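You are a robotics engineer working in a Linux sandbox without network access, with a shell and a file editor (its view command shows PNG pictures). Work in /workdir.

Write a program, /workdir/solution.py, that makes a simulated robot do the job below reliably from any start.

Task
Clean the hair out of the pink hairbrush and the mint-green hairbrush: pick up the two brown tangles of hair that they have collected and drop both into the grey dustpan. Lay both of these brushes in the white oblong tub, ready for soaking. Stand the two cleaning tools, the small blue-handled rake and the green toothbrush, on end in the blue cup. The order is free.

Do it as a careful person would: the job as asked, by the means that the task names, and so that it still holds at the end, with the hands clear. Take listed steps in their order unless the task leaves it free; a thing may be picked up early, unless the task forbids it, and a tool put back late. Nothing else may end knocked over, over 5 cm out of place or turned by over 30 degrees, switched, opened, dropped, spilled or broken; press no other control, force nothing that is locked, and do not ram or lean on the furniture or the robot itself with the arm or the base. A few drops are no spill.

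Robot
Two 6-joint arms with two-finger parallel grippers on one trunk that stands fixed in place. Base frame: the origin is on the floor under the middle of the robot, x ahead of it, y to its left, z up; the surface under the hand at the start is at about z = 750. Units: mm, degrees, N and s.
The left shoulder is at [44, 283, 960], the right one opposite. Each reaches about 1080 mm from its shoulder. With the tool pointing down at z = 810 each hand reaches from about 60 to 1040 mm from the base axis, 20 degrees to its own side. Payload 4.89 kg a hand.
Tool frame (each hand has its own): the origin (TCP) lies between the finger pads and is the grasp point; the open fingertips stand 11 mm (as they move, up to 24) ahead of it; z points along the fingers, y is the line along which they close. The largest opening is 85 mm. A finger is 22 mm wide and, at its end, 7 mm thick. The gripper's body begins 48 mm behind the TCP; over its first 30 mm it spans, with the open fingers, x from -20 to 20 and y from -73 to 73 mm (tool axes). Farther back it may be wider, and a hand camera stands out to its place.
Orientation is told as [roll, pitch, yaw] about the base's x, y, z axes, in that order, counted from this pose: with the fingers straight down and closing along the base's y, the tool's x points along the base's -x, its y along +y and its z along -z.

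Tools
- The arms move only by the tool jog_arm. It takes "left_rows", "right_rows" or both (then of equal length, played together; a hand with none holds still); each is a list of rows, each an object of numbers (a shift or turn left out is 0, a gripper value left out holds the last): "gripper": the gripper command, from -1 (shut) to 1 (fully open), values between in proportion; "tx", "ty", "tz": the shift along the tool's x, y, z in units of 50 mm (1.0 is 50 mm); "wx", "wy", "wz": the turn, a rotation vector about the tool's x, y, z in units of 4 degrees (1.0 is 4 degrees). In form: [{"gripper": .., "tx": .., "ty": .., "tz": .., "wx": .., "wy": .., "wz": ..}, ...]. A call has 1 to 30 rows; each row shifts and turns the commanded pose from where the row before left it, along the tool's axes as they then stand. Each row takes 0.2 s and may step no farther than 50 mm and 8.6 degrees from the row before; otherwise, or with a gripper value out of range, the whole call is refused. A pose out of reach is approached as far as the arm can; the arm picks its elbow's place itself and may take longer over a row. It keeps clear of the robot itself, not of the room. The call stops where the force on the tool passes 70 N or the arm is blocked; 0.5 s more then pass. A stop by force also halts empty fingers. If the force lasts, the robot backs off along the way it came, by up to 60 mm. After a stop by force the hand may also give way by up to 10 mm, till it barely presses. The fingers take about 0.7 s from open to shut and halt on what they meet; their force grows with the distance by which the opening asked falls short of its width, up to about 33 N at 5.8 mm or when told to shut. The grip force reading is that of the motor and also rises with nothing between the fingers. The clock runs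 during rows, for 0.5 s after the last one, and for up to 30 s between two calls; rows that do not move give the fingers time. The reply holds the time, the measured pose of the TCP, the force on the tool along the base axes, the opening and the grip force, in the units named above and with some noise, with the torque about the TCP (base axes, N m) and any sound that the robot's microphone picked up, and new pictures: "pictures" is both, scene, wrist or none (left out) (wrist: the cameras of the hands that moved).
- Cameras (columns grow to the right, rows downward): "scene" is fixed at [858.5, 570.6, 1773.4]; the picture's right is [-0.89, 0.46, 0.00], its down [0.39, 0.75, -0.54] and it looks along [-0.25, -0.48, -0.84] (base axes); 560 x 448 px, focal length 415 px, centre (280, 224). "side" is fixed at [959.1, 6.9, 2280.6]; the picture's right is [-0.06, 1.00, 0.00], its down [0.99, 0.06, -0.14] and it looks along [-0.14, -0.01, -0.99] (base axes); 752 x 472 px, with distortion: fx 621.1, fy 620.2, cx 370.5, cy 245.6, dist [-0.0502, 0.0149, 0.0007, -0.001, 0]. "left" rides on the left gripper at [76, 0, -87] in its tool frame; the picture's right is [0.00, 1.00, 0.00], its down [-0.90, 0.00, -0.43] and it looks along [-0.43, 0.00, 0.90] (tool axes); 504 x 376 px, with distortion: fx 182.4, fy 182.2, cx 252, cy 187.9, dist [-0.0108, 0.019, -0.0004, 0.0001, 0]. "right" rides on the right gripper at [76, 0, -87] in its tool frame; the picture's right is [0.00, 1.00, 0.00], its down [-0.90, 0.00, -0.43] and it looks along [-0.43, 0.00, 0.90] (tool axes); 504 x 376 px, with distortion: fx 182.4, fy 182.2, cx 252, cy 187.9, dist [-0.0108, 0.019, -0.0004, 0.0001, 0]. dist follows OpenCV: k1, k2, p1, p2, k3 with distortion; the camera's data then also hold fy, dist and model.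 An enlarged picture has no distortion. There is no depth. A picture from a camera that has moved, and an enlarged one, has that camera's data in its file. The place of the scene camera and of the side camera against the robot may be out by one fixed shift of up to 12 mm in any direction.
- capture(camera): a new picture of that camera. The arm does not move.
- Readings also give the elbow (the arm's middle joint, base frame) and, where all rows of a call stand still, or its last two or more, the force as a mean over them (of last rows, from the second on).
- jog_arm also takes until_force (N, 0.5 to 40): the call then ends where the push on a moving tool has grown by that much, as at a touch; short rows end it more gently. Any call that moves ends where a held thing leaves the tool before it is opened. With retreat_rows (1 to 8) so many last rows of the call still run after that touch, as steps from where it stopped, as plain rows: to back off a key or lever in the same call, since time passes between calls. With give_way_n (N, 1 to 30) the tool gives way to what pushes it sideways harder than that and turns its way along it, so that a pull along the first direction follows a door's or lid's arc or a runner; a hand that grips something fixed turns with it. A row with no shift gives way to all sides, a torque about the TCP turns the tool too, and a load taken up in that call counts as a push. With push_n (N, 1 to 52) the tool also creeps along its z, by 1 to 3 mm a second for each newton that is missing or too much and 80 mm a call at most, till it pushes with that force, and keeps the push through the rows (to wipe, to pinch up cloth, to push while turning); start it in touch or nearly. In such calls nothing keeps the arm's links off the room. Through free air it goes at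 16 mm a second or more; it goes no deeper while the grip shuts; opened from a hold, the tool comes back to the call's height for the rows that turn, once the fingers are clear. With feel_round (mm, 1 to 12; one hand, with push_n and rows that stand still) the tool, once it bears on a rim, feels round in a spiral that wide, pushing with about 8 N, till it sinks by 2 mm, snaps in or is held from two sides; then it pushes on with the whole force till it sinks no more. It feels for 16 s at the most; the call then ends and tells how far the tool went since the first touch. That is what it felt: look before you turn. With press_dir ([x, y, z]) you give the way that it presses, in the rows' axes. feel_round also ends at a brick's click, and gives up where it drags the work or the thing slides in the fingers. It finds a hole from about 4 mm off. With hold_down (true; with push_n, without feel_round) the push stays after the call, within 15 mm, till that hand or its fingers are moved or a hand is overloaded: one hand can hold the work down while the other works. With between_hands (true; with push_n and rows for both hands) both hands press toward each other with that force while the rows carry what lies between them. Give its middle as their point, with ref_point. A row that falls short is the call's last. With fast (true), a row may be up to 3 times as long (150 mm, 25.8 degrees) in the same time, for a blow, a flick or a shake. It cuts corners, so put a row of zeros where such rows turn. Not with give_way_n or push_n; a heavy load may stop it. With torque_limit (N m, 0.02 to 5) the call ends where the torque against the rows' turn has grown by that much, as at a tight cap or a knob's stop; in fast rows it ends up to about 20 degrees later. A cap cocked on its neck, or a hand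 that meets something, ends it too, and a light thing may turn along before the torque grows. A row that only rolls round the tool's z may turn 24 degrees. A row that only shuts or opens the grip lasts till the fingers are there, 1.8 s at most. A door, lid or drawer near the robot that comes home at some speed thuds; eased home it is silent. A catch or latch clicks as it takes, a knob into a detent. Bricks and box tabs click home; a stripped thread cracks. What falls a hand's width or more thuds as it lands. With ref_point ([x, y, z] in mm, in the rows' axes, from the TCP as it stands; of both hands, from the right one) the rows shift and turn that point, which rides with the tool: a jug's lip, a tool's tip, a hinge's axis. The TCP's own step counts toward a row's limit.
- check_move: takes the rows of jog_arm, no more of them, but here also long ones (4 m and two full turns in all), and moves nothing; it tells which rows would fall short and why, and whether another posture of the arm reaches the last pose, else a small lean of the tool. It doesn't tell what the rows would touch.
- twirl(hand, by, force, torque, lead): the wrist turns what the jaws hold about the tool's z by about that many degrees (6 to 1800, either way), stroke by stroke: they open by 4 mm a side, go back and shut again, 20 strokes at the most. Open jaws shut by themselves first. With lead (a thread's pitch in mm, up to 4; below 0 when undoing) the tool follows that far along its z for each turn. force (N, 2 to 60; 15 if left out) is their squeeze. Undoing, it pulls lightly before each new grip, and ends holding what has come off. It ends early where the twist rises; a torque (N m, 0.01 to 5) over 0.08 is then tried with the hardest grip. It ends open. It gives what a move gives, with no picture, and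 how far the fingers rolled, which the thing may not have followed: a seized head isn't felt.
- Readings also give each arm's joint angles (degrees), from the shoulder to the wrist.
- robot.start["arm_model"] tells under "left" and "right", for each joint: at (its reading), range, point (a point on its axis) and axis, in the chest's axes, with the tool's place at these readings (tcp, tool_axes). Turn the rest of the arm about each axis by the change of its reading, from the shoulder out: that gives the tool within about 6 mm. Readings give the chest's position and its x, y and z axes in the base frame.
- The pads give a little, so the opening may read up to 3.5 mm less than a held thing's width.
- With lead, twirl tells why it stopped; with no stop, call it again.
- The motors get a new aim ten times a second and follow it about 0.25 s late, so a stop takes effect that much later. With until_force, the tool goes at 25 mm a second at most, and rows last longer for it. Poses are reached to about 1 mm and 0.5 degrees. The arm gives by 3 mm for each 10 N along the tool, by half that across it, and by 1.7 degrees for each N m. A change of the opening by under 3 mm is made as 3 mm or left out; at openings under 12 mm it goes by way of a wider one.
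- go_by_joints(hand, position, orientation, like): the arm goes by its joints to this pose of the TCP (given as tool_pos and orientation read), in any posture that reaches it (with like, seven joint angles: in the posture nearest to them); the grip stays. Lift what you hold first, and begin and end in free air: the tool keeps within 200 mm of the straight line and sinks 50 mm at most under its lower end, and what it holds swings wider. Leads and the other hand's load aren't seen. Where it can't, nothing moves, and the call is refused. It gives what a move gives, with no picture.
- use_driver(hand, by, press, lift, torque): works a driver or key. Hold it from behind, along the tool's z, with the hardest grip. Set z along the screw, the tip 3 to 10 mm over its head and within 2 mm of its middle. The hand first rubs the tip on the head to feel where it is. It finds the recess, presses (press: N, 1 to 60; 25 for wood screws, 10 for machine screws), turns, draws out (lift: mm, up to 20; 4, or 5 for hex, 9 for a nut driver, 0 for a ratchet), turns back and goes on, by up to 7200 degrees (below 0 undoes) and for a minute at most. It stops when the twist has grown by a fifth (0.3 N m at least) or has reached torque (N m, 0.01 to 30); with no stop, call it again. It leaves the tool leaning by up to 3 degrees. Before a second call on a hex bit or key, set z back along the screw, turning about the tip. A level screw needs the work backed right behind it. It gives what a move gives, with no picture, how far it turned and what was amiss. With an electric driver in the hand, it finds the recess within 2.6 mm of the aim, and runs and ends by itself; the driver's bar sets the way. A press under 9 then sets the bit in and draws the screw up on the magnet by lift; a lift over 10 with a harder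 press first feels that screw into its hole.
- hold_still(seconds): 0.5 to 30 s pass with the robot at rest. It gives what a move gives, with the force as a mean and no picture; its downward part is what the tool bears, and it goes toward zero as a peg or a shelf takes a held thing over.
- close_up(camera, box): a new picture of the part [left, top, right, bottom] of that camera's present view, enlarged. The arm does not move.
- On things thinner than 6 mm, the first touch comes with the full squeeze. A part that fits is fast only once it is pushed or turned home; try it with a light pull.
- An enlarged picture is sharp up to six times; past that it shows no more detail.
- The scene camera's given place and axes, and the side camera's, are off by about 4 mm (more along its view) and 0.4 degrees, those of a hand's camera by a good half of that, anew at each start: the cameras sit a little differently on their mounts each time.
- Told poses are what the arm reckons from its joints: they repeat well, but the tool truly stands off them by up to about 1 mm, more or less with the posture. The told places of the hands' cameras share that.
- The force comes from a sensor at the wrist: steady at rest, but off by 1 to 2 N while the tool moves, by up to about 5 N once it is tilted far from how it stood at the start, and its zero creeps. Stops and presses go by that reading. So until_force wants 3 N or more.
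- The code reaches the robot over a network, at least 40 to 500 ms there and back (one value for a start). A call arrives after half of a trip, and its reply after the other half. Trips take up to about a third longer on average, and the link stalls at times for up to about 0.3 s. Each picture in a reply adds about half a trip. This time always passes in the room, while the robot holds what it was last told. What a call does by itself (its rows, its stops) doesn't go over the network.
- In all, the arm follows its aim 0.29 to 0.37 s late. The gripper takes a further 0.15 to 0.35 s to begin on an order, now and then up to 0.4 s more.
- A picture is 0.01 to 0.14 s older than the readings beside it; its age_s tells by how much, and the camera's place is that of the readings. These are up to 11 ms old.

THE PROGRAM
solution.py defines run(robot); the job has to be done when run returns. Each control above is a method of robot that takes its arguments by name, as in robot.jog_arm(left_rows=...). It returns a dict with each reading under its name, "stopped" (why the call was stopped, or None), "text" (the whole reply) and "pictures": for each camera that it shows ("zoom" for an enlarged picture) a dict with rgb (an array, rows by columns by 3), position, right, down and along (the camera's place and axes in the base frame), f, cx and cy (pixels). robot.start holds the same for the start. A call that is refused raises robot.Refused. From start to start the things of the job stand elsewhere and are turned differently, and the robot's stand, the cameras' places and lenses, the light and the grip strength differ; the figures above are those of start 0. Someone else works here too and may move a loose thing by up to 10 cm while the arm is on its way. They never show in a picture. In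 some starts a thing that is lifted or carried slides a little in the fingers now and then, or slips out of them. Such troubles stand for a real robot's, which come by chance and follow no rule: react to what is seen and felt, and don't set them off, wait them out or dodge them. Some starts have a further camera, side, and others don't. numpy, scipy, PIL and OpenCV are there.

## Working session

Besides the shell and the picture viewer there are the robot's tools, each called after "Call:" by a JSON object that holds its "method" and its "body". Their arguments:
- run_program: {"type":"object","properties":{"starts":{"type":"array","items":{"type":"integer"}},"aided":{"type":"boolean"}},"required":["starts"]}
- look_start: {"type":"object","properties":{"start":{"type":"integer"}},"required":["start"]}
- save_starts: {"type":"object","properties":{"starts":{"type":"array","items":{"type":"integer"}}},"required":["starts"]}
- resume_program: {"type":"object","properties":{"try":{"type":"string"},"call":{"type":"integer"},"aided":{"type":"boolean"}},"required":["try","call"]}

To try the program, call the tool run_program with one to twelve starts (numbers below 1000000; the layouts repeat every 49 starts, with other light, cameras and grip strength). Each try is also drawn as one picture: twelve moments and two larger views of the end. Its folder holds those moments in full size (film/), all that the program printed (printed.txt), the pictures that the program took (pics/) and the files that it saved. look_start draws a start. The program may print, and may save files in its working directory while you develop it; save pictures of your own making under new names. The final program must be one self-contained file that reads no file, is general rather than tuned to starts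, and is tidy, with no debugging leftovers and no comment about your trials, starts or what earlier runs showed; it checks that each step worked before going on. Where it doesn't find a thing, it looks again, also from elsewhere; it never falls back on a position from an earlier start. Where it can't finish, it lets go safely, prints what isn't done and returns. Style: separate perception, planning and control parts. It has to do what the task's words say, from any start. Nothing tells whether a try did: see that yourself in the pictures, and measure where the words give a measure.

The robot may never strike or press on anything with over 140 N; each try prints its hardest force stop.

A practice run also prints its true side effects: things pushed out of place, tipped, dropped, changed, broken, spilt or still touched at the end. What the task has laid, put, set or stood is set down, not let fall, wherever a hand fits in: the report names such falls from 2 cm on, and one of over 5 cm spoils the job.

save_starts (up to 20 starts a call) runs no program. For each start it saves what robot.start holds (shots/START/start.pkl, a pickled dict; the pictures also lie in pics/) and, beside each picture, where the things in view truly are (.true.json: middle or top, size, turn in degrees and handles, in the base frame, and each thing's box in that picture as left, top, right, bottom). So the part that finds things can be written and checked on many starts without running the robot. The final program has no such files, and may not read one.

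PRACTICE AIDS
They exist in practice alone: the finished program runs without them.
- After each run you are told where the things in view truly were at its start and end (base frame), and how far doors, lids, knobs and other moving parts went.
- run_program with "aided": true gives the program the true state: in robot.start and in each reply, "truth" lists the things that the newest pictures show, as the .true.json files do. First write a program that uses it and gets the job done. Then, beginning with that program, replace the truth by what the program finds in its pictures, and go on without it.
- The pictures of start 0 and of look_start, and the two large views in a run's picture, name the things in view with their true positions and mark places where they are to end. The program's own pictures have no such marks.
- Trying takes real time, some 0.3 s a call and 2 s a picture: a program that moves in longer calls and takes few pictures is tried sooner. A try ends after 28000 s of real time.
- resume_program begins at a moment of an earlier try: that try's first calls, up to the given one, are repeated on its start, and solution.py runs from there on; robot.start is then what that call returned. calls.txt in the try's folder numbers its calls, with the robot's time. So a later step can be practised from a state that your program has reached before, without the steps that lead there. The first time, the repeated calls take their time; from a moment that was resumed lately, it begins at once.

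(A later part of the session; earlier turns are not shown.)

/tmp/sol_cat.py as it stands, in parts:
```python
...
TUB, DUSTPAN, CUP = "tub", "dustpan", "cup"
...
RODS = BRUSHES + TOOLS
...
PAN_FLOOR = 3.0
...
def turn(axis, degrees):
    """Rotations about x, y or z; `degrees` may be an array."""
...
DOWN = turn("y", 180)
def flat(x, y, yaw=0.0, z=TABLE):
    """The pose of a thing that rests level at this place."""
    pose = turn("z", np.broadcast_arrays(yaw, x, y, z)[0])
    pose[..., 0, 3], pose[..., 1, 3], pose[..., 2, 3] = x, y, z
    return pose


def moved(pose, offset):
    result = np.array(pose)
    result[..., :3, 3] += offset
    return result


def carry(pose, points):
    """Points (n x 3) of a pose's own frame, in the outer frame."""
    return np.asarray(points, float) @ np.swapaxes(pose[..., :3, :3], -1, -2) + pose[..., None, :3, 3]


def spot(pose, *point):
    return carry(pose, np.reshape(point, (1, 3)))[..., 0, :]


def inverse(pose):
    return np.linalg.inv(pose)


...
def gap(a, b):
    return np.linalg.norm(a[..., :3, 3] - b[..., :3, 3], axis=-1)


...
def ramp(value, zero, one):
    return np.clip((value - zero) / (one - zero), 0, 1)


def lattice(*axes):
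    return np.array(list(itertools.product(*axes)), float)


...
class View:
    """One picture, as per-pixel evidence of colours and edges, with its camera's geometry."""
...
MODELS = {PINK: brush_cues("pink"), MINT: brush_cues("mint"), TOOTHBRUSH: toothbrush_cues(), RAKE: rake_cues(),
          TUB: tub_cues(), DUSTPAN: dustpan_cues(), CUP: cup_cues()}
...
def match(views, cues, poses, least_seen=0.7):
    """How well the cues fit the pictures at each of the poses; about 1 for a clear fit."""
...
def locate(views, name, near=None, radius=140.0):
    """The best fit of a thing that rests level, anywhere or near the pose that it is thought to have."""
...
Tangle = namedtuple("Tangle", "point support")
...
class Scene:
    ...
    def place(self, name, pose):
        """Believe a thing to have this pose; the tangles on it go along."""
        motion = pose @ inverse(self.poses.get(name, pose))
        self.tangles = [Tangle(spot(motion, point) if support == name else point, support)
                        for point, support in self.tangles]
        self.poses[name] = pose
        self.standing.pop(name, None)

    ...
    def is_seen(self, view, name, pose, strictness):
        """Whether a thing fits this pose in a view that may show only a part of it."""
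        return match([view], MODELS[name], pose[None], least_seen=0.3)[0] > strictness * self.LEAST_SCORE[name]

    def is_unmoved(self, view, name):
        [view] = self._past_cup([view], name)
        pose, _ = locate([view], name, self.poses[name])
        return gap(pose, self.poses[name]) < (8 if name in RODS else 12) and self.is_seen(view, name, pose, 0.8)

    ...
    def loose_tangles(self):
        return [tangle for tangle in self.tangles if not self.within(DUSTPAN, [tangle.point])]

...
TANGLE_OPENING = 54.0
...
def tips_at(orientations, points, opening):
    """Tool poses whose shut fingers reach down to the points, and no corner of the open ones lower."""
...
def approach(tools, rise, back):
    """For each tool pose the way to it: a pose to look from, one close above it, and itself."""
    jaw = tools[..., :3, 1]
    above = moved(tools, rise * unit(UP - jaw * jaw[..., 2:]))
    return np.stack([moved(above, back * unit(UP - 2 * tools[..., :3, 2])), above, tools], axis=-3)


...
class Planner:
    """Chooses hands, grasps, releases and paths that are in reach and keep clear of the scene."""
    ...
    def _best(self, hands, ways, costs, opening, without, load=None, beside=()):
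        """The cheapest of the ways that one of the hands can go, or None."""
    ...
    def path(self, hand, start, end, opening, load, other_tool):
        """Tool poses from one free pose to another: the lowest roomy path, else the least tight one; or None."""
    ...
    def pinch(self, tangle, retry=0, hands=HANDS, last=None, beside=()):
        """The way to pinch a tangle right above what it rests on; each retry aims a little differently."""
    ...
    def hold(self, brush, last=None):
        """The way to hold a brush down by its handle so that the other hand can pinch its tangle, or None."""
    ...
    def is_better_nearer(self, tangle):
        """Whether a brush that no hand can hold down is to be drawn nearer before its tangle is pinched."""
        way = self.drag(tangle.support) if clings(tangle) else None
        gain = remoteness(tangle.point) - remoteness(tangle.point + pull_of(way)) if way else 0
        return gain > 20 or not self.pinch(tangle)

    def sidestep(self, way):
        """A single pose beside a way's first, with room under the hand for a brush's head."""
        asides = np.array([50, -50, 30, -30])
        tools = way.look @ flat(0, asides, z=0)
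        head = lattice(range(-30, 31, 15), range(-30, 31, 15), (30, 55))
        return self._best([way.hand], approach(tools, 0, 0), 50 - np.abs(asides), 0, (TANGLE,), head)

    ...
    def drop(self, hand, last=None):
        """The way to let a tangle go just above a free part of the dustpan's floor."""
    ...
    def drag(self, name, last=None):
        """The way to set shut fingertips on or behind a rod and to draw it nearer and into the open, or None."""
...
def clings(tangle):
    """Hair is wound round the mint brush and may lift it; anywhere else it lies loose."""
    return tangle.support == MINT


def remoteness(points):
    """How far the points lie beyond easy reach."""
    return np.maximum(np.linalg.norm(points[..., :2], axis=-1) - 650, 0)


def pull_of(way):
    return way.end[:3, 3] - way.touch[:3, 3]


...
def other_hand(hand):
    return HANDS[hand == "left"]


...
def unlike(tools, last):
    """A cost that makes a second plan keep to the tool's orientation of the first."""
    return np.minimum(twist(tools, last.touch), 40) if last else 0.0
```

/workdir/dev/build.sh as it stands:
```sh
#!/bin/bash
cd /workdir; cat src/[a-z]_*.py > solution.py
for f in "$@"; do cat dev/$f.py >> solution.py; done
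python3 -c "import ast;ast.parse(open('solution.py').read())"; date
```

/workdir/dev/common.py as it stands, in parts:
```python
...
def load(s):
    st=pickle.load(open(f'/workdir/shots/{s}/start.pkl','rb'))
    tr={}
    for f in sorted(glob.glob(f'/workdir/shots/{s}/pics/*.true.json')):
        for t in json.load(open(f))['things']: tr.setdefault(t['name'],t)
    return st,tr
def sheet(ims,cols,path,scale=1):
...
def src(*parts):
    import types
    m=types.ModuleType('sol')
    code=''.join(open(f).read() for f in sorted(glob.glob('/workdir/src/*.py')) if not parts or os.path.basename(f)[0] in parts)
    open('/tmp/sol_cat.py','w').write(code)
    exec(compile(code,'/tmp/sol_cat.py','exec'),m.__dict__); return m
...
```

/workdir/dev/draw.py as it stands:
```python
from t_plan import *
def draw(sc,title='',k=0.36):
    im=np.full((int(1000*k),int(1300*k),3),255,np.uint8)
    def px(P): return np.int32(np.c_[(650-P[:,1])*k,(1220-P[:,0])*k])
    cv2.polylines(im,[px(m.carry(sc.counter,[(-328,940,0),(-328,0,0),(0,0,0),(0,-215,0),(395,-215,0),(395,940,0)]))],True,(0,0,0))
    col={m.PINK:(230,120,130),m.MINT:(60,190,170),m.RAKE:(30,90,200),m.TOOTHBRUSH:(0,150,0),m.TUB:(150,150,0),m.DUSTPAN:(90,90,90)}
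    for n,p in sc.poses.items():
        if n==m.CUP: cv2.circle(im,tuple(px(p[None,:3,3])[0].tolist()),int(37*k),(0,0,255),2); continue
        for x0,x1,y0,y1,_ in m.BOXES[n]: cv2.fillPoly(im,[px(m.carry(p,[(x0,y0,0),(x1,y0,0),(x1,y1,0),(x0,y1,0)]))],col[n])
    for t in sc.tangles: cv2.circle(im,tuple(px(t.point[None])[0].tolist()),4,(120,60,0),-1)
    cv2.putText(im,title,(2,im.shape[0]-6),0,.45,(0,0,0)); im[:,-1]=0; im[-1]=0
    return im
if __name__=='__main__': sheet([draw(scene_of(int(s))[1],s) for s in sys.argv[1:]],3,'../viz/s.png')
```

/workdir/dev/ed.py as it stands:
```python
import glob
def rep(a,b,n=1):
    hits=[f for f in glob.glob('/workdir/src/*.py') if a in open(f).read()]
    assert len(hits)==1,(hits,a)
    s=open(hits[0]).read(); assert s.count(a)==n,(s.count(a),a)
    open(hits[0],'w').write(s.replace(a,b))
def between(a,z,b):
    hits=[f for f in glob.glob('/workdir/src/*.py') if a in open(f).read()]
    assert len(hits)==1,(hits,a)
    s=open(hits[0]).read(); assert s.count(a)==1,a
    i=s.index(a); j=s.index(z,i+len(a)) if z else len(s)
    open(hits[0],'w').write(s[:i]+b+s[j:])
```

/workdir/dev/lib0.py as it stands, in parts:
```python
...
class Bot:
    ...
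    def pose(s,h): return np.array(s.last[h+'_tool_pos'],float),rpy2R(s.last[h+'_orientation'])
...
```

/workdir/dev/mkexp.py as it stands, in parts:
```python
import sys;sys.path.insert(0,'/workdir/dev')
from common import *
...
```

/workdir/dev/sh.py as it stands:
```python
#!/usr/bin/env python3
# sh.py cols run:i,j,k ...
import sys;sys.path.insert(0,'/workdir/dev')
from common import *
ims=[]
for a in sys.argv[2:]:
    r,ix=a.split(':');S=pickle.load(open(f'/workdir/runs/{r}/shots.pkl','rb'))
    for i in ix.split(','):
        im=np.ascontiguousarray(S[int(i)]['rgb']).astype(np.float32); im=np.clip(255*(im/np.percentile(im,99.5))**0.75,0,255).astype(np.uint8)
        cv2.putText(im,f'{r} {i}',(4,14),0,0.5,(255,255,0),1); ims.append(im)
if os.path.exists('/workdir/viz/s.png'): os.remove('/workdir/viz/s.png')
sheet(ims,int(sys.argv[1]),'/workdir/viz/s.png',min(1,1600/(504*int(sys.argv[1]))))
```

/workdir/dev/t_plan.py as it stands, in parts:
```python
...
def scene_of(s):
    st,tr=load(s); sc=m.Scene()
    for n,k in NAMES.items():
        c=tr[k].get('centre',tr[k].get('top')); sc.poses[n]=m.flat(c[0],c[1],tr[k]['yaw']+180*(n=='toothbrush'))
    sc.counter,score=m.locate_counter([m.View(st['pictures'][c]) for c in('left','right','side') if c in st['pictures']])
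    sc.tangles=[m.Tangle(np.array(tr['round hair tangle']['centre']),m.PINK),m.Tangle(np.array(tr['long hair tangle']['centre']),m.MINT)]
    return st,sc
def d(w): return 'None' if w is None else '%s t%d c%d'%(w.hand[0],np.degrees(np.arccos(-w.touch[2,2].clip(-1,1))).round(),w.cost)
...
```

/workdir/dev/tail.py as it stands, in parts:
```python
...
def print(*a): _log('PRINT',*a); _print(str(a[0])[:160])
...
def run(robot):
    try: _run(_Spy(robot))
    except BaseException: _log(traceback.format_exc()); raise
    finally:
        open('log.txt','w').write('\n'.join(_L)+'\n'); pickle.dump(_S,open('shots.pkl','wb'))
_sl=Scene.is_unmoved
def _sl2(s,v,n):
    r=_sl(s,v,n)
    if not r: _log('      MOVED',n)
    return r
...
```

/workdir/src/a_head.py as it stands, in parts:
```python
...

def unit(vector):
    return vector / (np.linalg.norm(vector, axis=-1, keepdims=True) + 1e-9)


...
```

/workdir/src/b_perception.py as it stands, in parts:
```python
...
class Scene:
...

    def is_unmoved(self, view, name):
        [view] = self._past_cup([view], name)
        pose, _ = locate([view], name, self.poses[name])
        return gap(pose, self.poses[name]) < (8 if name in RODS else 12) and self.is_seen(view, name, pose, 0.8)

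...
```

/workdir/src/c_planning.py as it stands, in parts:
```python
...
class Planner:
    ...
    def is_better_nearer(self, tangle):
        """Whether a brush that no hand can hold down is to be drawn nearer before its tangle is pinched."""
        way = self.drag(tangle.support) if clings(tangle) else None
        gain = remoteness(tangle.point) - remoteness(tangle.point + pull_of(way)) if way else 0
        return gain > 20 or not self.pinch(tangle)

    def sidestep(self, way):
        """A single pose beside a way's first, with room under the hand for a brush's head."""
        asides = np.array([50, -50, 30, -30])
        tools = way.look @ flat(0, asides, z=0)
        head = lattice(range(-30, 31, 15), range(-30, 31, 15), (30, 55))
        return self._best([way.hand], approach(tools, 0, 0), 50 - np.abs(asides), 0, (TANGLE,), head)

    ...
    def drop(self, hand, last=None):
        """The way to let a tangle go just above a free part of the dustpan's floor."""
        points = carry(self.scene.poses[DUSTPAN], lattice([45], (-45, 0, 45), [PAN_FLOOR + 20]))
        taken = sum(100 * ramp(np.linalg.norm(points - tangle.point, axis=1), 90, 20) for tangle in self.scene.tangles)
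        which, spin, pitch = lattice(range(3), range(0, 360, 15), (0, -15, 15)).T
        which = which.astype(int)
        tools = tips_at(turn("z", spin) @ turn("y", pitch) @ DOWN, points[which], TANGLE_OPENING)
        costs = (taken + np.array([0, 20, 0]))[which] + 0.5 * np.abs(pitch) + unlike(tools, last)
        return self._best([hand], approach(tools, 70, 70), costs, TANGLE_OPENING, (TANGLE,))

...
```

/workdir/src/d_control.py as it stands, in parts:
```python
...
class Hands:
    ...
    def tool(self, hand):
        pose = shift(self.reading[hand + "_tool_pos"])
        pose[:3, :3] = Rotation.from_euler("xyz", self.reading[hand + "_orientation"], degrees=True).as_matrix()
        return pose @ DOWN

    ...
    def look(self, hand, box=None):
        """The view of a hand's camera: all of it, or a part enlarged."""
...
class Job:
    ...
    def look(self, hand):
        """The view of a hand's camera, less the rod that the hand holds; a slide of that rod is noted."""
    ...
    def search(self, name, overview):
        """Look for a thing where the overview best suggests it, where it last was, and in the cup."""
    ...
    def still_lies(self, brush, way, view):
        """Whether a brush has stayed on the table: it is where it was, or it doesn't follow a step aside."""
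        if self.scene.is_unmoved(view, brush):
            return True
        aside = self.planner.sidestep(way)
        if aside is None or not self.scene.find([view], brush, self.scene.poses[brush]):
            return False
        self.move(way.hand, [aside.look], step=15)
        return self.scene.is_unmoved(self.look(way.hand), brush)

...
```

```bash
cd /workdir; sed -n '30,44p;143,165p' runs/039_start8/log.txt | cut -c1-170; cat > /tmp/st.py <<'EOF'
import glob,re,numpy as np
from scipy.spatial.transform import Rotation as R
rows=[]
for f in sorted(glob.glob('/workdir/runs/0[23]*/log.txt')):
    L=open(f).read().split('\n'); cur=None; held=False
    for i,l in enumerate(L):
        m=re.search(r'true \[\[(-?\d+), (-?\d+), (\d+)\]',l)
        if m: cur=np.array(m.groups(),float)
        m=re.search(r'TRUTH round hair tangle \(\[([^\]]*)\]',l)
        if m: cur=np.array(eval(m.group(1)))
        m=re.search(r'jog . 1 pinch \[([^\]]*)\] \[([^\]]*)\] w ([\d.]+)',l)
        if m and cur is not None and float(m.group(3))<20:
            p=np.array(eval(m.group(1))); o=eval(m.group(2))
            if np.linalg.norm(p[:2]-cur[:2])<30 and 775<cur[2]<790:
                t=np.degrees(np.arccos(R.from_euler('xyz',o,degrees=True).as_matrix()[2,2]))
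                nx=[x for x in L[i:i+6] if 'TRUTH round' in x]
                z=eval(re.search(r'\(\[([^\]]*)\]',nx[0]).group(1))[2] if nx else 781
                held=any(re.search(r'jog . 3 press_on',x) for x in L[i-12:i])
                rows.append((round(t),held,z>820,f.split('/')[3],p.round().tolist(),o))
from collections import Counter
c=Counter((r[0]//5*5,r[1],r[2]) for r in rows)
for k in sorted(c): print(k,c[k])
for r in rows:
    if not r[2] or r[0]>=18: print(r)
EOF
python3 /tmp/st.py; cd dev; python3 sh.py 3 039_start8:8,9,45,51,53,55
```

```text
  50.3  121       TRUTH round hair tangle ([1009.0, -119.0, 781.0], None, None)
  50.3  121       TRUTH pink hairbrush ([919.0, -140.0, 764.0], 12.0, 0)
  50.3  121       locate pink hairbrush [ 919. -139.  750.] 12 score 0.96 err 0.5 1.0 0.4
  50.3  128 #20 jog r 4 pinch/home_in [986.8, -121.1, 894.3] [0, -20, 12] w 85.1 F [0.6, -1.3, -0.3] 
  55.1  130 #21 capture right pinch/home_in shot 7
  55.1  131       locate pink hairbrush [ 919. -142.  750.] 13 score 0.92 err 0.1 -1.8 1.4
  55.1  134 #22 jog r 3 pinch/home_in/hover [1000.3, -119.7, 841.5] [0, -20, 13] w 54.4 F [0.6, -1.3, -0.6] 
  58.2  136 #23 capture right pinch/home_in shot 8
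  58.2  141 #24 jog r 9 pinch/feel [1000.2, -119.5, 800.8] [0, -20, 13] w 54.4 F [0.6, -1.3, 0.1] 
  62.0  147 #25 jog r 1 pinch [1000.2, -119.9, 802.5] [0, -20, 13] w 1.3 F [0.4, -2.0, 3.7] 
  63.8  155 #26 jog r 7 pinch/withdraw [987.3, -122.3, 891.8] [0, -20, 13] w 1.3 F [1.0, -1.9, -1.1] 
  66.3  156 #27 capture right pinch shot 9
  66.3  156       TRUTH round hair tangle ([1046.0, -103.0, 755.0], None, None)
  66.3  156       TRUTH pink hairbrush ([905.0, -137.0, 856.0], 9.0, 6)
  66.3  165 #28 jog r 10 drop_in_dustpan/home_in [540.9, -140.0, 937.2] [0, 0, 15] w 1.3 F [0.2, 0.1, -0.2] 
 240.9  695 #100 jog l 20 pinch/home_in/park [397.0, 640.4, 1169.1] [0, 0, 0] w 84.8 F [0.0, -1.1, 0.5] 
 247.2  703 #101 jog r 20 pinch/home_in [1022.8, -122.1, 865.7] [0, 40, -135] w 85.1 F [0.7, -1.4, -0.1] 
 252.2  705 #102 capture right pinch/home_in shot 40
 252.2  708 #103 jog r 3 pinch/home_in/hover [1042.2, -107.8, 816.4] [0, 40, -135] w 54.4 F [1.0, -1.5, -0.4] 
 254.7  710 #104 capture right pinch/home_in shot 41
 254.7  716 #105 jog r 9 pinch/feel [1042.9, -106.9, 776.6] [0, 40, -135] w 54.4 F [1.2, -1.9, 0.7] 
 258.5  725 #106 jog r 1 pinch [1042.9, -107.0, 776.5] [0, 40, -135] w 1.3 F [1.2, -1.7, 0.7] 
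 260.5  738 #107 jog r 7 pinch/withdraw [1023.8, -124.6, 865.4] [0, 40, -135] w 1.3 F [1.3, -1.7, 0.3] 
 263.0  741 #108 capture right pinch shot 42
 263.0  741       TRUTH round hair tangle ([1028.0, -120.0, 849.0], None, None)
 263.0  762 #109 jog r 13 drop_in_dustpan/home_in [581.0, -164.9, 935.7] [0, 0, -45] w 1.3 F [-0.5, 0.2, 0.0] 
 267.5  765 #110 capture right drop_in_dustpan/home_in shot 43
 267.5  765       TRUTH round hair tangle ([586.0, -169.0, 920.0], None, None)
 267.5  766       locate dustpan [ 604. -126.  750.] -119 score 0.98 err -1.2 0.9 0.6
 267.5  783 #111 jog r 4 drop_in_dustpan/home_in/hover [582.3, -164.4, 867.7] [0, 0, -45] w 1.3 F [-0.6, 0.3, 0.8] 
 271.1  787 #112 capture right drop_in_dustpan/home_in shot 44
 271.1  787       TRUTH round hair tangle ([587.0, -169.0, 851.0], None, None)
 271.1  815 #113 jog r 15 drop_in_dustpan/feel [581.2, -166.2, 796.8] [0, 0, -45] w 1.3 F [-0.1, -0.1, 0.9] 
 277.0  823 #114 jog r 1 drop_in_dustpan [581.2, -166.1, 796.9] [0, 0, -45] w 54.4 F [-0.4, 0.0, 0.8] 
 279.3  830 #115 jog r 10 drop_in_dustpan/withdraw [582.8, -166.1, 938.5] [0, 0, -45] w 54.4 F [-0.3, -0.2, -0.3] 
 282.3  832 #116 capture right drop_in_dustpan shot 45
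 282.3  832       TRUTH round hair tangle ([583.0, -170.0, 760.0], None, None)
 282.3  832       tangles [([607, -175, 760], 'dustpan')] true [[583, -170, 760], [626, -181, 759]]/tmp/st.py:15: RuntimeWarning: invalid value encountered in arccos
  t=np.degrees(np.arccos(R.from_euler('xyz',o,degrees=True).as_matrix()[2,2]))
Traceback (most recent call last):
  File "/tmp/st.py", line 19, in <module>
    rows.append((round(t),held,z>820,f.split('/')[3],p.round().tolist(),o))
                 ~~~~~^^^
ValueError: cannot convert float NaN to integer
```

View /workdir/viz/s.png

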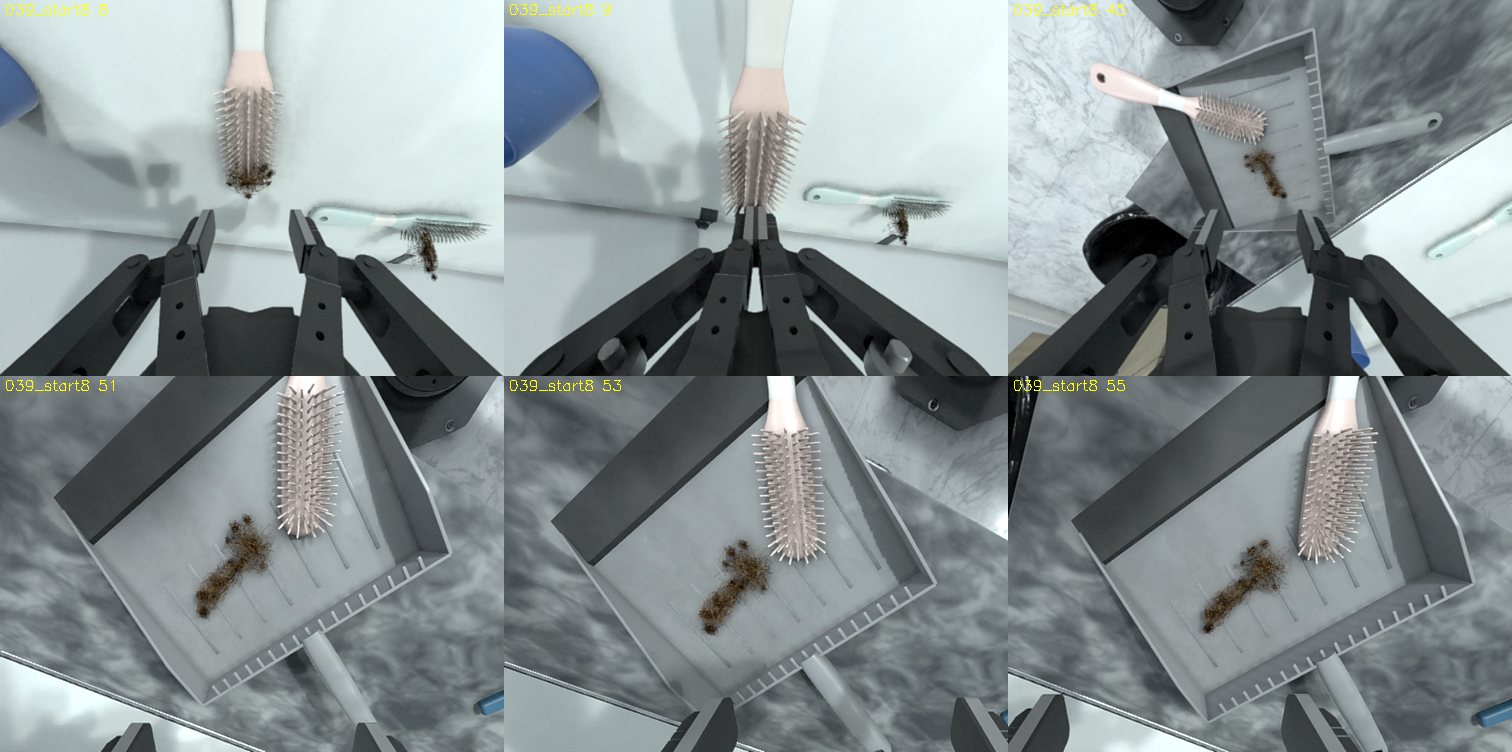

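```bash
cd /workdir; sed -i 's/as_matrix()\[2,2\]))/as_matrix()[2,2].clip(-1,1)))/' /tmp/st.py; python3 /tmp/st.py
```

```text
(0, False, True) 4
(0, True, True) 41
(5, False, True) 1
(5, True, True) 8
(10, True, True) 2
(15, False, True) 1
(15, True, False) 1
(15, True, True) 15
(20, False, False) 3
(20, False, True) 2
(20, True, False) 4
(20, True, True) 45
(20, True, True, '020_start58', [917.0, -124.0, 804.0], (0, -20, 76))
(20, True, True, '020_start66', [941.0, 23.0, 802.0], (0, -20, -15))
(21, True, True, '020_start67', [786.0, -262.0, 804.0], (-6, 20, 120))
(20, True, True, '021_start69', [830.0, -113.0, 803.0], (0, 20, 109))
(20, True, True, '021_start70', [688.0, -264.0, 803.0], (0, 20, 83))
(23, True, True, '021_start77', [823.0, -228.0, 804.0], (-12, 20, 115))
(23, True, False, '021_start82', [964.0, -25.0, 803.0], (-12, 20, 128))
(23, True, True, '022_start103', [845.0, -203.0, 800.0], (-12, 20, 100))
(20, True, True, '022_start106', [977.0, -69.0, 804.0], (0, -20, 27))
(23, True, True, '022_start113', [858.0, -168.0, 804.0], (12, 20, -177))
(23, True, True, '022_start77', [824.0, -230.0, 801.0], (-12, 20, 115))
(23, True, True, '023_start152', [843.0, -206.0, 800.0], (-12, 20, 115))
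(20, True, True, '023_start156', [918.0, -122.0, 804.0], (0, -20, 76))
(21, True, True, '023_start158', [952.0, -140.0, 803.0], (6, -20, -36))
(20, True, False, '023_start167', [830.0, -113.0, 800.0], (0, 20, 94))
(23, True, True, '023_start175', [822.0, -233.0, 802.0], (-12, 20, 114))
(20, True, True, '024_start164', [939.0, 22.0, 801.0], (0, -20, -16))
(23, True, True, '024_start165', [789.0, -263.0, 801.0], (12, 20, 165))
(20, True, True, '024_start166', [802.0, -230.0, 802.0], (0, 20, 156))
(20, True, False, '024_start167', [829.0, -113.0, 801.0], (0, 20, 94))
(20, True, True, '024_start173', [846.0, -120.0, 803.0], (0, 20, 137))
(23, True, True, '025_start165', [786.0, -263.0, 802.0], (12, 20, 166))
(20, True, True, '025_start166', [804.0, -231.0, 803.0], (0, 20, 156))
(20, True, True, '025_start204', [976.0, -70.0, 803.0], (0, -20, 42))
(23, True, True, '025_start211', [861.0, -170.0, 801.0], (12, 20, -178))
(20, True, True, '026_start254', [920.0, -124.0, 805.0], (0, -20, 76))
(20, True, True, '026_start262', [940.0, 21.0, 801.0], (0, -20, -16))
(23, True, True, '026_start263', [789.0, -265.0, 802.0], (12, 20, 164))
(20, True, True, '027_start254', [920.0, -123.0, 804.0], (-1, -20, 75))
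(20, True, True, '027_start302', [978.0, -71.0, 803.0], (0, -20, 42))
(20, True, True, '027_start309', [860.0, -169.0, 803.0], (0, -20, -29))
(23, True, True, '027_start312', [787.0, -266.0, 802.0], (12, 20, 166))
(23, True, True, '028_start263', [788.0, -264.0, 802.0], (12, 20, 165))
(23, True, True, '028_start312', [788.0, -267.0, 802.0], (12, 20, 166))
(20, True, True, '028_start362', [802.0, -229.0, 802.0], (0, 20, 156))
(20, True, True, '028_start369', [846.0, -120.0, 803.0], (0, 20, 137))
(23, True, True, '028_start371', [823.0, -232.0, 802.0], (-12, 20, 115))
(23, True, True, '029_start397', [845.0, -202.0, 800.0], (-12, 20, 100))
(23, True, True, '029_start407', [859.0, -170.0, 802.0], (12, 20, -179))
(21, True, True, '029_start411', [803.0, -232.0, 803.0], (6, 20, 170))
(20, True, False, '029_start421', [742.0, -192.0, 801.0], (0, 20, -173))
(15, True, False, '029_start424', [967.0, -124.0, 803.0], (0, -15, -6))
(23, True, True, '030_start446', [846.0, -203.0, 802.0], (-12, 20, 100))
(23, True, True, '030_start456', [861.0, -169.0, 801.0], (12, 20, -175))
(21, True, True, '030_start459', [784.0, -265.0, 801.0], (6, 20, 166))
(20, True, True, '030_start460', [803.0, -231.0, 803.0], (0, 20, 156))
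(23, True, True, '030_start469', [824.0, -231.0, 801.0], (-12, 20, 115))
(20, True, True, '034_start39', [801.0, -238.0, 804.0], (0, 20, 155))
(20, False, False, '038_start44', [993.0, -152.0, 802.0], (0, -20, 44))
(20, False, True, '038_start45', [993.0, -87.0, 803.0], (0, -20, 36))
(21, True, True, '039_start1', [1028.0, -250.0, 804.0], (6, -20, -32))
(21, True, True, '039_start11', [952.0, -142.0, 804.0], (-6, -20, 24))
(20, False, True, '039_start14', [988.0, -121.0, 803.0], (0, 20, -180))
(20, False, False, '039_start44', [992.0, -149.0, 802.0], (0, -20, 40))
(20, False, False, '039_start8', [1000.0, -120.0, 802.0], (0, -20, 13))
```

```bash
cd /workdir; cat dev/t_still.py; cat dev/common.py | head -50; grep -n "^def match" -A28 src/b_perception.py
```

```text
from t_hand import *
E={}
for r,i,p,TR,V in shots(['012','007']):
    tag=p['tag'];n=None
    if tag in('put_down/descend','put_down','put_down/home_in') and p['load'] and r[:3]=='012':
        n=m.TUB if p['load'][1] in m.BRUSHES else m.CUP
    elif tag in('pick_up/descend','pinch','draw_nearer/descend'):
        n=min([n for n in m.RODS if n in p['poses']],key=lambda n:m.gap(p['poses'][n],p['tool']))
    if not n or np.hypot(*(p['poses'][n]-p['tool'])[:2,3])>160 or n==m.TUB and tag=='put_down': continue
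    v=V()
    if p['load'] and p['load'][1]!=m.TANGLE: v=v.without(p['load'][1],p['tool']@p['load'][2])
    sc=m.Scene();sc.poses=dict(p['poses']);t=TR[NAMES[n]];c=t.get('centre',t.get('top'))
    if tag=='pinch': x='%.2f/%.2f:%d'%(*sc.hangs_from(v,n,0),t['tilt'])+(r+str(i))*(t['tilt']>5)
    elif 'home_in' in tag: f=m.locate([v],n,m.moved(sc.poses[n],(60,-50,0)));x='%.2f:%d'%(f.score,np.hypot(*(f.pose[:2,3]-c[:2])))
    else: sc.poses[n]=m.flat(*c[:2],t['yaw']+180*(n=='toothbrush'))@m.flat(1.5,-1.5,1,0);x='%d'%sc.is_unmoved(v,n)
    E.setdefault((n[:4],tag),[]).append(x)
for k in sorted(E): print(k,' '.join(E[k]))
import pickle, json, glob, numpy as np, cv2, os
def load(s):
    st=pickle.load(open(f'/workdir/shots/{s}/start.pkl','rb'))
    tr={}
    for f in sorted(glob.glob(f'/workdir/shots/{s}/pics/*.true.json')):
        for t in json.load(open(f))['things']: tr.setdefault(t['name'],t)
    return st,tr
def sheet(ims,cols,path,scale=1):
    h=max(i.shape[0] for i in ims); w=max(i.shape[1] for i in ims)
    rows=(len(ims)+cols-1)//cols
    o=np.zeros((rows*h,cols*w,3),np.uint8)
    for k,i in enumerate(ims):
        if i.ndim==2: i=np.dstack([i]*3)
        o[k//cols*h:k//cols*h+i.shape[0],k%cols*w:k%cols*w+i.shape[1]]=i
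    if scale!=1: o=cv2.resize(o,None,fx=scale,fy=scale,interpolation=cv2.INTER_AREA if scale<1 else cv2.INTER_CUBIC)
    cv2.imwrite(path,o[...,::-1])
def proj(p,X):
    d=np.asarray(X,float)-p['position']; z=d@p['along']
    return np.stack([p['cx']+p['f']*(d@p['right'])/z,p['cy']+p['f']*(d@p['down'])/z],-1)
def rect(p,c,yaw,z,L,W,res):
    a=np.radians(yaw); u,v=np.meshgrid(np.arange(-L,L+1e-6,res),np.arange(W,-W-1e-6,-res))
    X=np.dstack([c[0]+u*np.cos(a)-v*np.sin(a),c[1]+u*np.sin(a)+v*np.cos(a),np.full(u.shape,z)])
    m=(proj(p,X)-0.5).astype(np.float32)
    im=p['rgb'].astype(np.float32); im=im/np.median(im.reshape(-1,3)/(im.mean(2).reshape(-1,1)+1e-3),0)
    ok=cv2.remap(np.ones(im.shape[:2],np.float32),m,None,cv2.INTER_LINEAR)
    return cv2.remap(im,m,None,cv2.INTER_CUBIC),ok
def grid(im,L,W,res,step=10):
    im=np.clip(im,0,255).astype(np.uint8).copy()
    for x in range(-L//step*step,L+1,step):
        for y in range(-W//step*step,W+1,step):
            cv2.circle(im,(int(round((x+L)/res)),int(round((W-y)/res))),2 if x%50==0 and y%50==0 else 0,(255,255,0) if (x or y) else (255,0,0),-1)
    return im
NAMES={'pink hairbrush':'pink hairbrush','mint hairbrush':'mint hairbrush','rake':'brush-cleaning rake','toothbrush':'old toothbrush','tub':'soaking tub','dustpan':'dustpan','cup':'plastic cup'}
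def src(*parts):
    import types
    m=types.ModuleType('sol')
    code=''.join(open(f).read() for f in sorted(glob.glob('/workdir/src/*.py')) if not parts or os.path.basename(f)[0] in parts)
    open('/tmp/sol_cat.py','w').write(code)
    exec(compile(code,'/tmp/sol_cat.py','exec'),m.__dict__); return m
def err(m,n,pose,t):
    c=t.get('centre',t.get('top')); d=(m.inverse(m.flat(c[0],c[1],t['yaw'] if n!='cup' else 0))@pose)
    per={'tub':180,'cup':1e-9}.get(n,360)
    return d[0,3],d[1,3],(m.yaw_of(d)+per/2)%per-per/2
210:def match(views, cues, poses, least_seen=0.7):
211-    """How well the cues fit the pictures at each of the poses; about 1 for a clear fit."""
212-    found, seen = np.zeros(len(poses)), np.zeros(len(poses))
213-    for cue in cues:
214-        points = carry(poses, cue.points)
215-        value = looks = 0
216-        for view in views:
217-            pixels = view.project(points)
218-            looks = looks + view.sample("seen", pixels)
219-            if cue.evidence == "edge":
220-                normals = np.cross(points - view.position, cue.tangents @ np.swapaxes(poses[:, :3, :3], 1, 2))
221-                heading = 2 * np.arctan2(normals[..., 1], normals[..., 0])
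222-                value = value + np.cos(heading) * view.sample("cos", pixels)
223-                value = value + np.sin(heading) * view.sample("sin", pixels)
224-            else:
225-                value = value + view.sample(cue.evidence, pixels)
226-        found += cue.weight * np.mean(value / np.maximum(looks, 1), axis=1)
227-        seen += abs(cue.weight) * np.mean(np.minimum(looks, 1), axis=1)
228-    return found / np.maximum(seen / sum(abs(cue.weight) for cue in cues), least_seen)
229-
230-
231-def mosaic(views, name, low, high, z, step):
232-    """One kind of evidence on a level grid, averaged over the views; indexed by x, then y."""
233-    xs, ys = np.meshgrid(np.arange(low[0], high[0], step), np.arange(low[1], high[1], step), indexing="ij")
234-    points = np.dstack([xs, ys, np.full(xs.shape, z)])
235-    value = looks = 0
236-    for view in views:
237-        pixels = view.project(points)
238-        value, looks = value + view.sample(name, pixels), looks + view.sample("seen", pixels)
```

```bash
cd /workdir; cat > /tmp/t4.py <<'EOF'
from common import *
import re,sys
m=src('a','b','c')
out=[]
for f in sorted(glob.glob('/workdir/runs/*/log.txt')):
    L=open(f).read().split('\n'); want=[]
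    for i,l in enumerate(L):
        q=re.search(r'capture \w+ pinch shot (\d+)',l)
        if q and 'pinch/withdraw' in L[i-1]:
            held=any(re.search(r'jog . 3 press_on',x) for x in L[i-16:i])
            up=[x for x in L[i+1:i+4] if 'TRUTH' in x and 'hairbrush' in x and eval(re.search(r'\(\[([^\]]*)\]',x).group(1))[2]>772]
            if up or not held and f.split('/')[3]>'026': want.append(int(q.group(1)))
    if not want or not os.path.exists(f.replace('log.txt','shots.pkl')): continue
    S=pickle.load(open(f.replace('log.txt','shots.pkl'),'rb'))
    ce=[l for l in L[:3] if 'camera {' in l]; ce=eval(ce[0].split('camera ')[1]) if ce else None
    for k in want:
        p=dict(S[k]); tool=p['tool']
        c=[n for n in m.BRUSHES if n in p['poses']]
        if not c: continue
        n=min(c,key=lambda n:np.linalg.norm(m.spot(p['poses'][n],60,0,0)[:2]-m.spot(tool,0,0,60)[:2]))
        if np.linalg.norm(m.spot(p['poses'][n],60,0,0)[:2]-m.spot(tool,0,0,60)[:2])>50: continue
        if ce: p['position']=p['position']-tool[:3,:3]@ce[p['cam']]
        v=m.View(p,tool,p['opening']); fit=m.locate([v],n,p['poses'][n])
        t=[t for t in p['truth'] or [] if t['name']==n]
        print(f.split('/')[3],k,n[:4],'z',t and t[0]['centre'][2],'gap %.0f score %.2f seen %.2f'%(m.gap(fit.pose,p['poses'][n]),fit.score,m.match([v],m.MODELS[n],fit.pose[None],least_seen=0.3)[0]),flush=True)
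EOF
cd dev; PYTHONPATH=.:$PYTHONPATH timeout 400 python3 /tmp/t4.py | sort -k5,5n -k9,9n | tail -70
```

```text
027_start259 17 pink z 764.0 gap 2 score 0.87 seen 0.87
038_start44 20 pink z 764.0 gap 9 score 0.98 seen 0.98
039_start44 25 pink z 764.0 gap 11 score 0.99 seen 0.99
030_start454 17 pink z 764.0 gap 1 score 1.02 seen 1.02
039_start39 17 pink z 764.0 gap 1 score 1.02 seen 1.02
029_start405 17 pink z 764.0 gap 5 score 1.03 seen 1.03
039_start14 14 pink z 764.0 gap 7 score 1.03 seen 1.03
028_start356 18 pink z 764.0 gap 2 score 1.04 seen 1.04
038_start38 17 pink z 764.0 gap 9 score 1.06 seen 1.06
038_start45 9 pink z 764.0 gap 34 score 1.06 seen 1.06
039_start25 17 pink z 764.0 gap 3 score 1.08 seen 1.08
007_start1 5 mint z 810.0 gap 77 score 0.74 seen 0.74
007_start8 11 mint z 812.0 gap 37 score 0.49 seen 0.49
007_start4 9 mint z 812.0 gap 70 score 0.51 seen 0.51
012_start5 11 pink z 812.0 gap 18 score 0.94 seen 0.94
007_start2 9 mint z 813.0 gap 68 score 0.41 seen 0.41
039_start8 9 pink z 856.0 gap 7 score 0.52 seen 0.52
013_start1 6 mint z 856.0 gap 109 score 0.69 seen 1.04
013_start0 6 mint z 856.0 gap 113 score 0.74 seen 1.11
```

```bash
cd /workdir; cat > /tmp/e.py <<'EOF'
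import sys; sys.path.insert(0,'/workdir/dev')
from ed import *
rep('''    def is_unmoved(self, view, name):''','''    def is_unmoved(self, view, name, strictness=0.8):''')
rep('''        return gap(pose, self.poses[name]) < (8 if name in RODS else 12) and self.is_seen(view, name, pose, 0.8)''',
    '''        return gap(pose, self.poses[name]) < (8 if name in RODS else 12) and self.is_seen(view, name, pose, strictness)''')
rep('''"""Whether a brush has stayed on the table: it is where it was, or it doesn't follow a step aside."""
        if self.scene.is_unmoved(view, brush):''','''"""Whether a brush has stayed on the table: it is plainly where it was, or it doesn't follow a step aside."""
        if self.scene.is_unmoved(view, brush, strictness=1.7):''')
rep("return self.scene.is_unmoved(self.look(way.hand), brush)","return self.scene.is_unmoved(self.look(way.hand), brush, strictness=1.4)")
between('''        way = self.drag(tangle.support) if clings(tangle) else None''','''    def sidestep(self, way):''','''        pinch = self.pinch(tangle)
        if pinch is None:
            return True
        # The brush may come up with hair that clings to it, or with slanting fingers that catch its bristles.
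        way = self.drag(tangle.support) if clings(tangle) or slant(pinch.touch) > 12 else None
        return way is not None and remoteness(tangle.point) - remoteness(tangle.point + pull_of(way)) > 20

''')
rep('''def unit(vector):''','''def slant(tool):
    """How far the fingers point away from straight down."""
    return np.degrees(np.arccos(np.clip(-tool[2, 2], -1, 1)))


def unit(vector):''')
between('''        points = carry(self.scene.poses[DUSTPAN], lattice([45]''','''        return self._best([hand], approach(tools, 70, 70)''','''        aside, spin, pitch = lattice((-70, -45, 0, 45, 70), range(0, 360, 15), (0, -15, 15)).T
        points = spot(self.scene.poses[DUSTPAN] @ flat(45, aside, z=PAN_FLOOR), 0, 0, 20)
        taken = sum(100 * ramp(np.linalg.norm(points - tangle.point, axis=1), 90, 20) for tangle in self.scene.tangles)
        tools = tips_at(turn("z", spin) @ turn("y", pitch) @ DOWN, points, TANGLE_OPENING)
        costs = taken + 0.6 * np.abs(np.abs(aside) - 45) + 0.5 * np.abs(pitch) + unlike(tools, last)
''')
EOF
python3 /tmp/e.py && dev/build.sh && python3 dev/lint.py; sed -i 's/^def _sl2(s,v,n):/def _sl2(s,v,n,**k):/; s/r=_sl(s,v,n)$/r=_sl(s,v,n,**k)/' dev/tail.py; cat > /tmp/t5.py <<'EOF'
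from t_plan import *
for s in map(int,sys.argv[1:]):
    st,sc=scene_of(s); P=m.Planner(st,sc); o=[]
    sc.tangles.sort(key=lambda t:abs(t.point[1]))
    for _ in range(10):
        L=sc.loose_tangles()
        if not L: break
        for t in L:
            b=t.support; h=P.hold(b)
            if not h and P.is_better_nearer(t):
                w=P.drag(b)
                if w: sc.place(b,m.moved(sc.poses[b],m.pull_of(w))); o.append('%s drag %s'%(b[:4],m.pull_of(w)[:2].round())); break
            w=P.pinch(t,0,*([[m.other_hand(h.hand)],None,[h.look,h.touch]] if h else []))
            if w:
                sc.tangles=[x for x in sc.tangles if x is not t]; dr=P.drop(w.hand); p=np.r_[m.spot(dr.touch,0,0,24)[:2],760]; sc.tangles.append(m.Tangle(p,m.DUSTPAN))
                o.append('%s %s %s y%d'%(b[:4],'held' if h else 'UNHELD',d(w),m.spot(m.inverse(sc.poses[m.DUSTPAN]),p)[1])); break
    print(s,' | '.join(o),flush=True)
EOF
cd dev; export PYTHONPATH=.:$PYTHONPATH; (timeout 500 python3 /tmp/t5.py 1 3 8 11 14 25 26 27 33 > /tmp/o1 & timeout 500 python3 /tmp/t5.py 36 38 39 40 44 45 6 9 13 > /tmp/o2; wait); cat /tmp/o1 /tmp/o2
```

```text
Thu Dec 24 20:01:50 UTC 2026
unused []
unknown set()
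unused in update {'goal'}
long [] lines 1994
1 mint held l t15 c19 y45 | pink drag [-45.  89.] | pink held r t21 c39 y-45
3 mint drag [-130.  -11.] | mint held l t10 c15 y45 | pink drag [-129.   14.] | pink held r t6 c17 y-45
8 pink drag [-98. -21.] | pink drag [-44.  -9.] | pink held r t15 c13 y-44 | mint drag [-129.  -14.] | mint held l t8 c22 y45
11 mint held r t0 c7 y45 | pink drag [-128.  -23.] | pink held r t0 c0 y-45
14 mint held r t23 c53 y-45 | pink drag [-114.   63.] | pink UNHELD r t5 c14 y45
25 mint drag [-129.  -16.] | mint held l t0 c5 y45 | pink UNHELD r t6 c16 y-45
26 mint held r t20 c29 y45 | pink drag [-130.   -5.] | pink held l t20 c24 y-45
27 pink UNHELD r t20 c22 y-45 | mint held l t10 c17 y45
33 mint held r t0 c7 y-45 | pink drag [ -47. -121.] | pink drag [ -47. -121.] | pink UNHELD r t15 c16 y45
36 mint held l t15 c17 y45 | pink drag [ 14. -43.] | pink drag [ 14. -43.]
38 mint held r t5 c7 y-45 | pink drag [ -78. -104.] | pink drag [-42. -56.] | pink UNHELD r t5 c9 y44
39 mint drag [-126.   31.] | mint held r t15 c17 y-45 | pink UNHELD r t0 c10 y45
40 mint held l t5 c9 y45 | pink UNHELD r t20 c35 y-45
44 pink drag [-97. -87.] | pink drag [-52. -47.] | pink held r t5 c13 y-45 | mint drag [-130.   11.] | mint held l t0 c5 y45
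45 pink drag [ -57. -117.] | pink UNHELD r t20 c33 y-44 | mint held l t0 c13 y45
6 pink held r t0 c5 y-45 | mint drag [-109.  -71.] | mint held r t20 c34 y45
9 pink held r t15 c11 y-45 | mint drag [-126.  -34.] | mint held l t6 c20 y45
13 mint drag [-130.    2.] | mint held r t5 c16 y45 | pink held r t0 c6 y-45
```

```bash
cd /workdir; cat dev/t_stress.py; python3 - <<'EOF'
import sys; sys.path.insert(0,'dev')
from common import *
ims=[]
for s in (36,27,40,45):
    st,tr=load(s); im=st['pictures']['scene']['rgb'].copy(); ims.append(np.ascontiguousarray(im))
    print(s,{k[:8]:(np.int_(v.get('centre',v.get('top'))[:2]).tolist(),v.get('yaw')) for k,v in tr.items() if any(w in k for w in('hairb','round','cup'))})
sheet(ims,2,'viz/s.png',1.2)
EOF
```

```text
from draw import *
import copy
def free(sc,n,p,gapmin=1):
    pts=m.carry(p,m.skin(n)) if n!=m.CUP else m.carry(p,m.ring(37,10))
    boxes=[b for o,q in sc.poses.items() if o!=n for b in m.boxes_at(q,([(-27,27,-27,27,100)] if o==m.CUP else m.BOXES[o])+m.FOOTPRINTS.get(o,[]))]
    return m.distance_to(boxes,pts[None])[0]>gapmin and sc.inset(p[:3,3])>30 and (sc.inset(pts)>(-30 if n!=m.DUSTPAN else -100)).all() and (m.carry(m.inverse(sc.counter),pts)[:,0]<418).all()
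def do_hair(P,sc):
    for _ in range(10):
        L=sc.loose_tangles()
        if not L: return
        for t in L:
            b=t.support; h=P.hold(b) if b in m.BRUSHES else None
            if b in m.BRUSHES and not h and P.is_better_nearer(t):
                w=P.drag(b)
                if w: sc.place(b,m.moved(sc.poses[b],w.end[:3,3]-w.touch[:3,3])); break
            w=P.pinch(t,0,*([[m.other_hand(h.hand)],None,[h.look,h.touch]] if h else []))
            if w:
                if b in m.BRUSHES and not h: ST["unheld "+b]+=1
                d=P.drop(w.hand); sc.tangles=[x for x in sc.tangles if x is not t]+[m.Tangle(np.r_[d.touch[:2,3],760],m.DUSTPAN)]; break
        else: return 'hair'
    return 'hairloop'
def do_rod(P,sc,n):
    for _ in range(7):
        g=P.goal(n); w=P.grasp(n,g)
        if not w:
            g=P.relay(n,g)
            if not g:
                w=P.drag(n)
                if not w: return n
                sc.place(n,m.moved(sc.poses[n],w.end[:3,3]-w.touch[:3,3])); ST['drag']+=1; continue
            w=P.grasp(n,g); ST['relay']+=1
        if P.path(w.hand,m.PARKED[w.hand],w.look,85,None,m.PARKED[m.other_hand(w.hand)]) is None: return n+' path0'
        p=sc.poses.pop(n); held=m.inverse(w.touch)@p; rel=P.release(m.Load(n,held,w),g)
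        if P.path(w.hand,w.look,rel.look,20,m.carry(held,m.skin(n)),m.PARKED[m.other_hand(w.hand)]) is None: sc.poses[n]=p; return n+' path'
        q=rel.touch@held
        if g.target==m.CUP:
            if np.degrees(np.arccos(-q[2,0]))<7: ST['upright '+n]+=1
            for o in sc.standing.values():
                if m.unit(o[:2,0])@m.unit(q[:2,0])<0.3: ST['crossed']+=1
            sc.standing[n]=m.flat(*sc.poses['cup'][:2,3],m.yaw_of(q)+180)@m.shift(-17,0,7)@m.turn('y',116)@m.shift(-m.ROD[n].half_length,0,-6)
            if not P.viewpoints(m.spot(sc.poses['cup'],0,0,100),210): return 'cupview'
            return
        sc.poses[n]=m.flat(*q[:2,3],m.yaw_of(q))
        if g.target: return
    return n+' loop'
from collections import Counter
ST=Counter()
if __name__=='__main__':
  mode=sys.argv[1]; bad=[]
  for seed in range(int(sys.argv[2]),int(sys.argv[3])):
    rng=np.random.default_rng(seed); s=seed%47; st,sc=scene_of(s); P=m.Planner(st,sc); r=None
    if mode=='move':
        for n in rng.choice(list(sc.poses),2 if seed>=47 else 0,replace=False):
            n=str(n)
            for _ in range(50):
                p=m.moved(sc.poses[n],m.turn('z',rng.uniform(0,360))[:3,0]*rng.uniform(40,100))@m.turn('z',rng.uniform(-20,20))
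                if free(sc,n,p,8): sc.place(n,p); break
        todo=['hair']+list(m.RODS)
        for _ in range(3):
            res={n:(do_hair(P,sc) if n=='hair' else 'wait' if sc.hair_on(n) else do_rod(P,sc,n)) for n in todo}; todo=[n for n in todo if res[n]]
        r=' '.join(res[n] for n in todo)
    else:
        n=m.RODS[seed%4]; a=sc.poses[n][:2,3]; b=sc.poses[m.TUB if n in m.BRUSHES else m.CUP][:2,3]; do_hair(P,sc); sc.tangles=[]
        for o in m.RODS[:seed%4]: do_rod(P,sc,o)
        for _ in range(300):
            p=m.flat(*(a+(b-a)*rng.uniform(0,1)**0.6+rng.normal(0,40,2)),rng.uniform(0,360))
            if free(sc,n,p): sc.place(n,p); break
        r=do_rod(P,sc,n)
    if r: print(seed,s,r,flush=True); bad.append((seed,r,sc))
  print(ST); pickle.dump([(a,b,dict(counter=c.counter,poses=c.poses,standing=c.standing,tangles=[tuple(t) for t in c.tangles])) for a,b,c in bad],open('/tmp/bad_%s%s.pkl'%(mode,sys.argv[2]),'wb'))
  if bad: sheet([draw(sc,'%d %s'%(seed,r),0.3) for seed,r,sc in bad[:16]],4,'../viz/bad_%s%s.png'%(mode,sys.argv[2]))
36 {'round ha': ([1067, -140], None), 'pink hai': ([1097, -227], 108.0), 'mint hai': ([940, 28], 150.0), 'plastic ': ([956, -380], 112.0)}
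27 {'round ha': ([950, -90], None), 'pink hai': ([930, -180], 76.0), 'mint hai': ([885, 111], 44.0), 'plastic ': ([763, -118], -61.0)}
40 {'round ha': ([1000, -125], None), 'pink hai': ([1008, -217], 94.0), 'mint hai': ([845, 50], 118.0), 'plastic ': ([836, -279], -166.0)}
45 {'round ha': ([1056, 36], None), 'pink hai': ([1016, -47], 64.0), 'mint hai': ([814, 133], 154.0), 'plastic ': ([816, -180], -131.0)}
```

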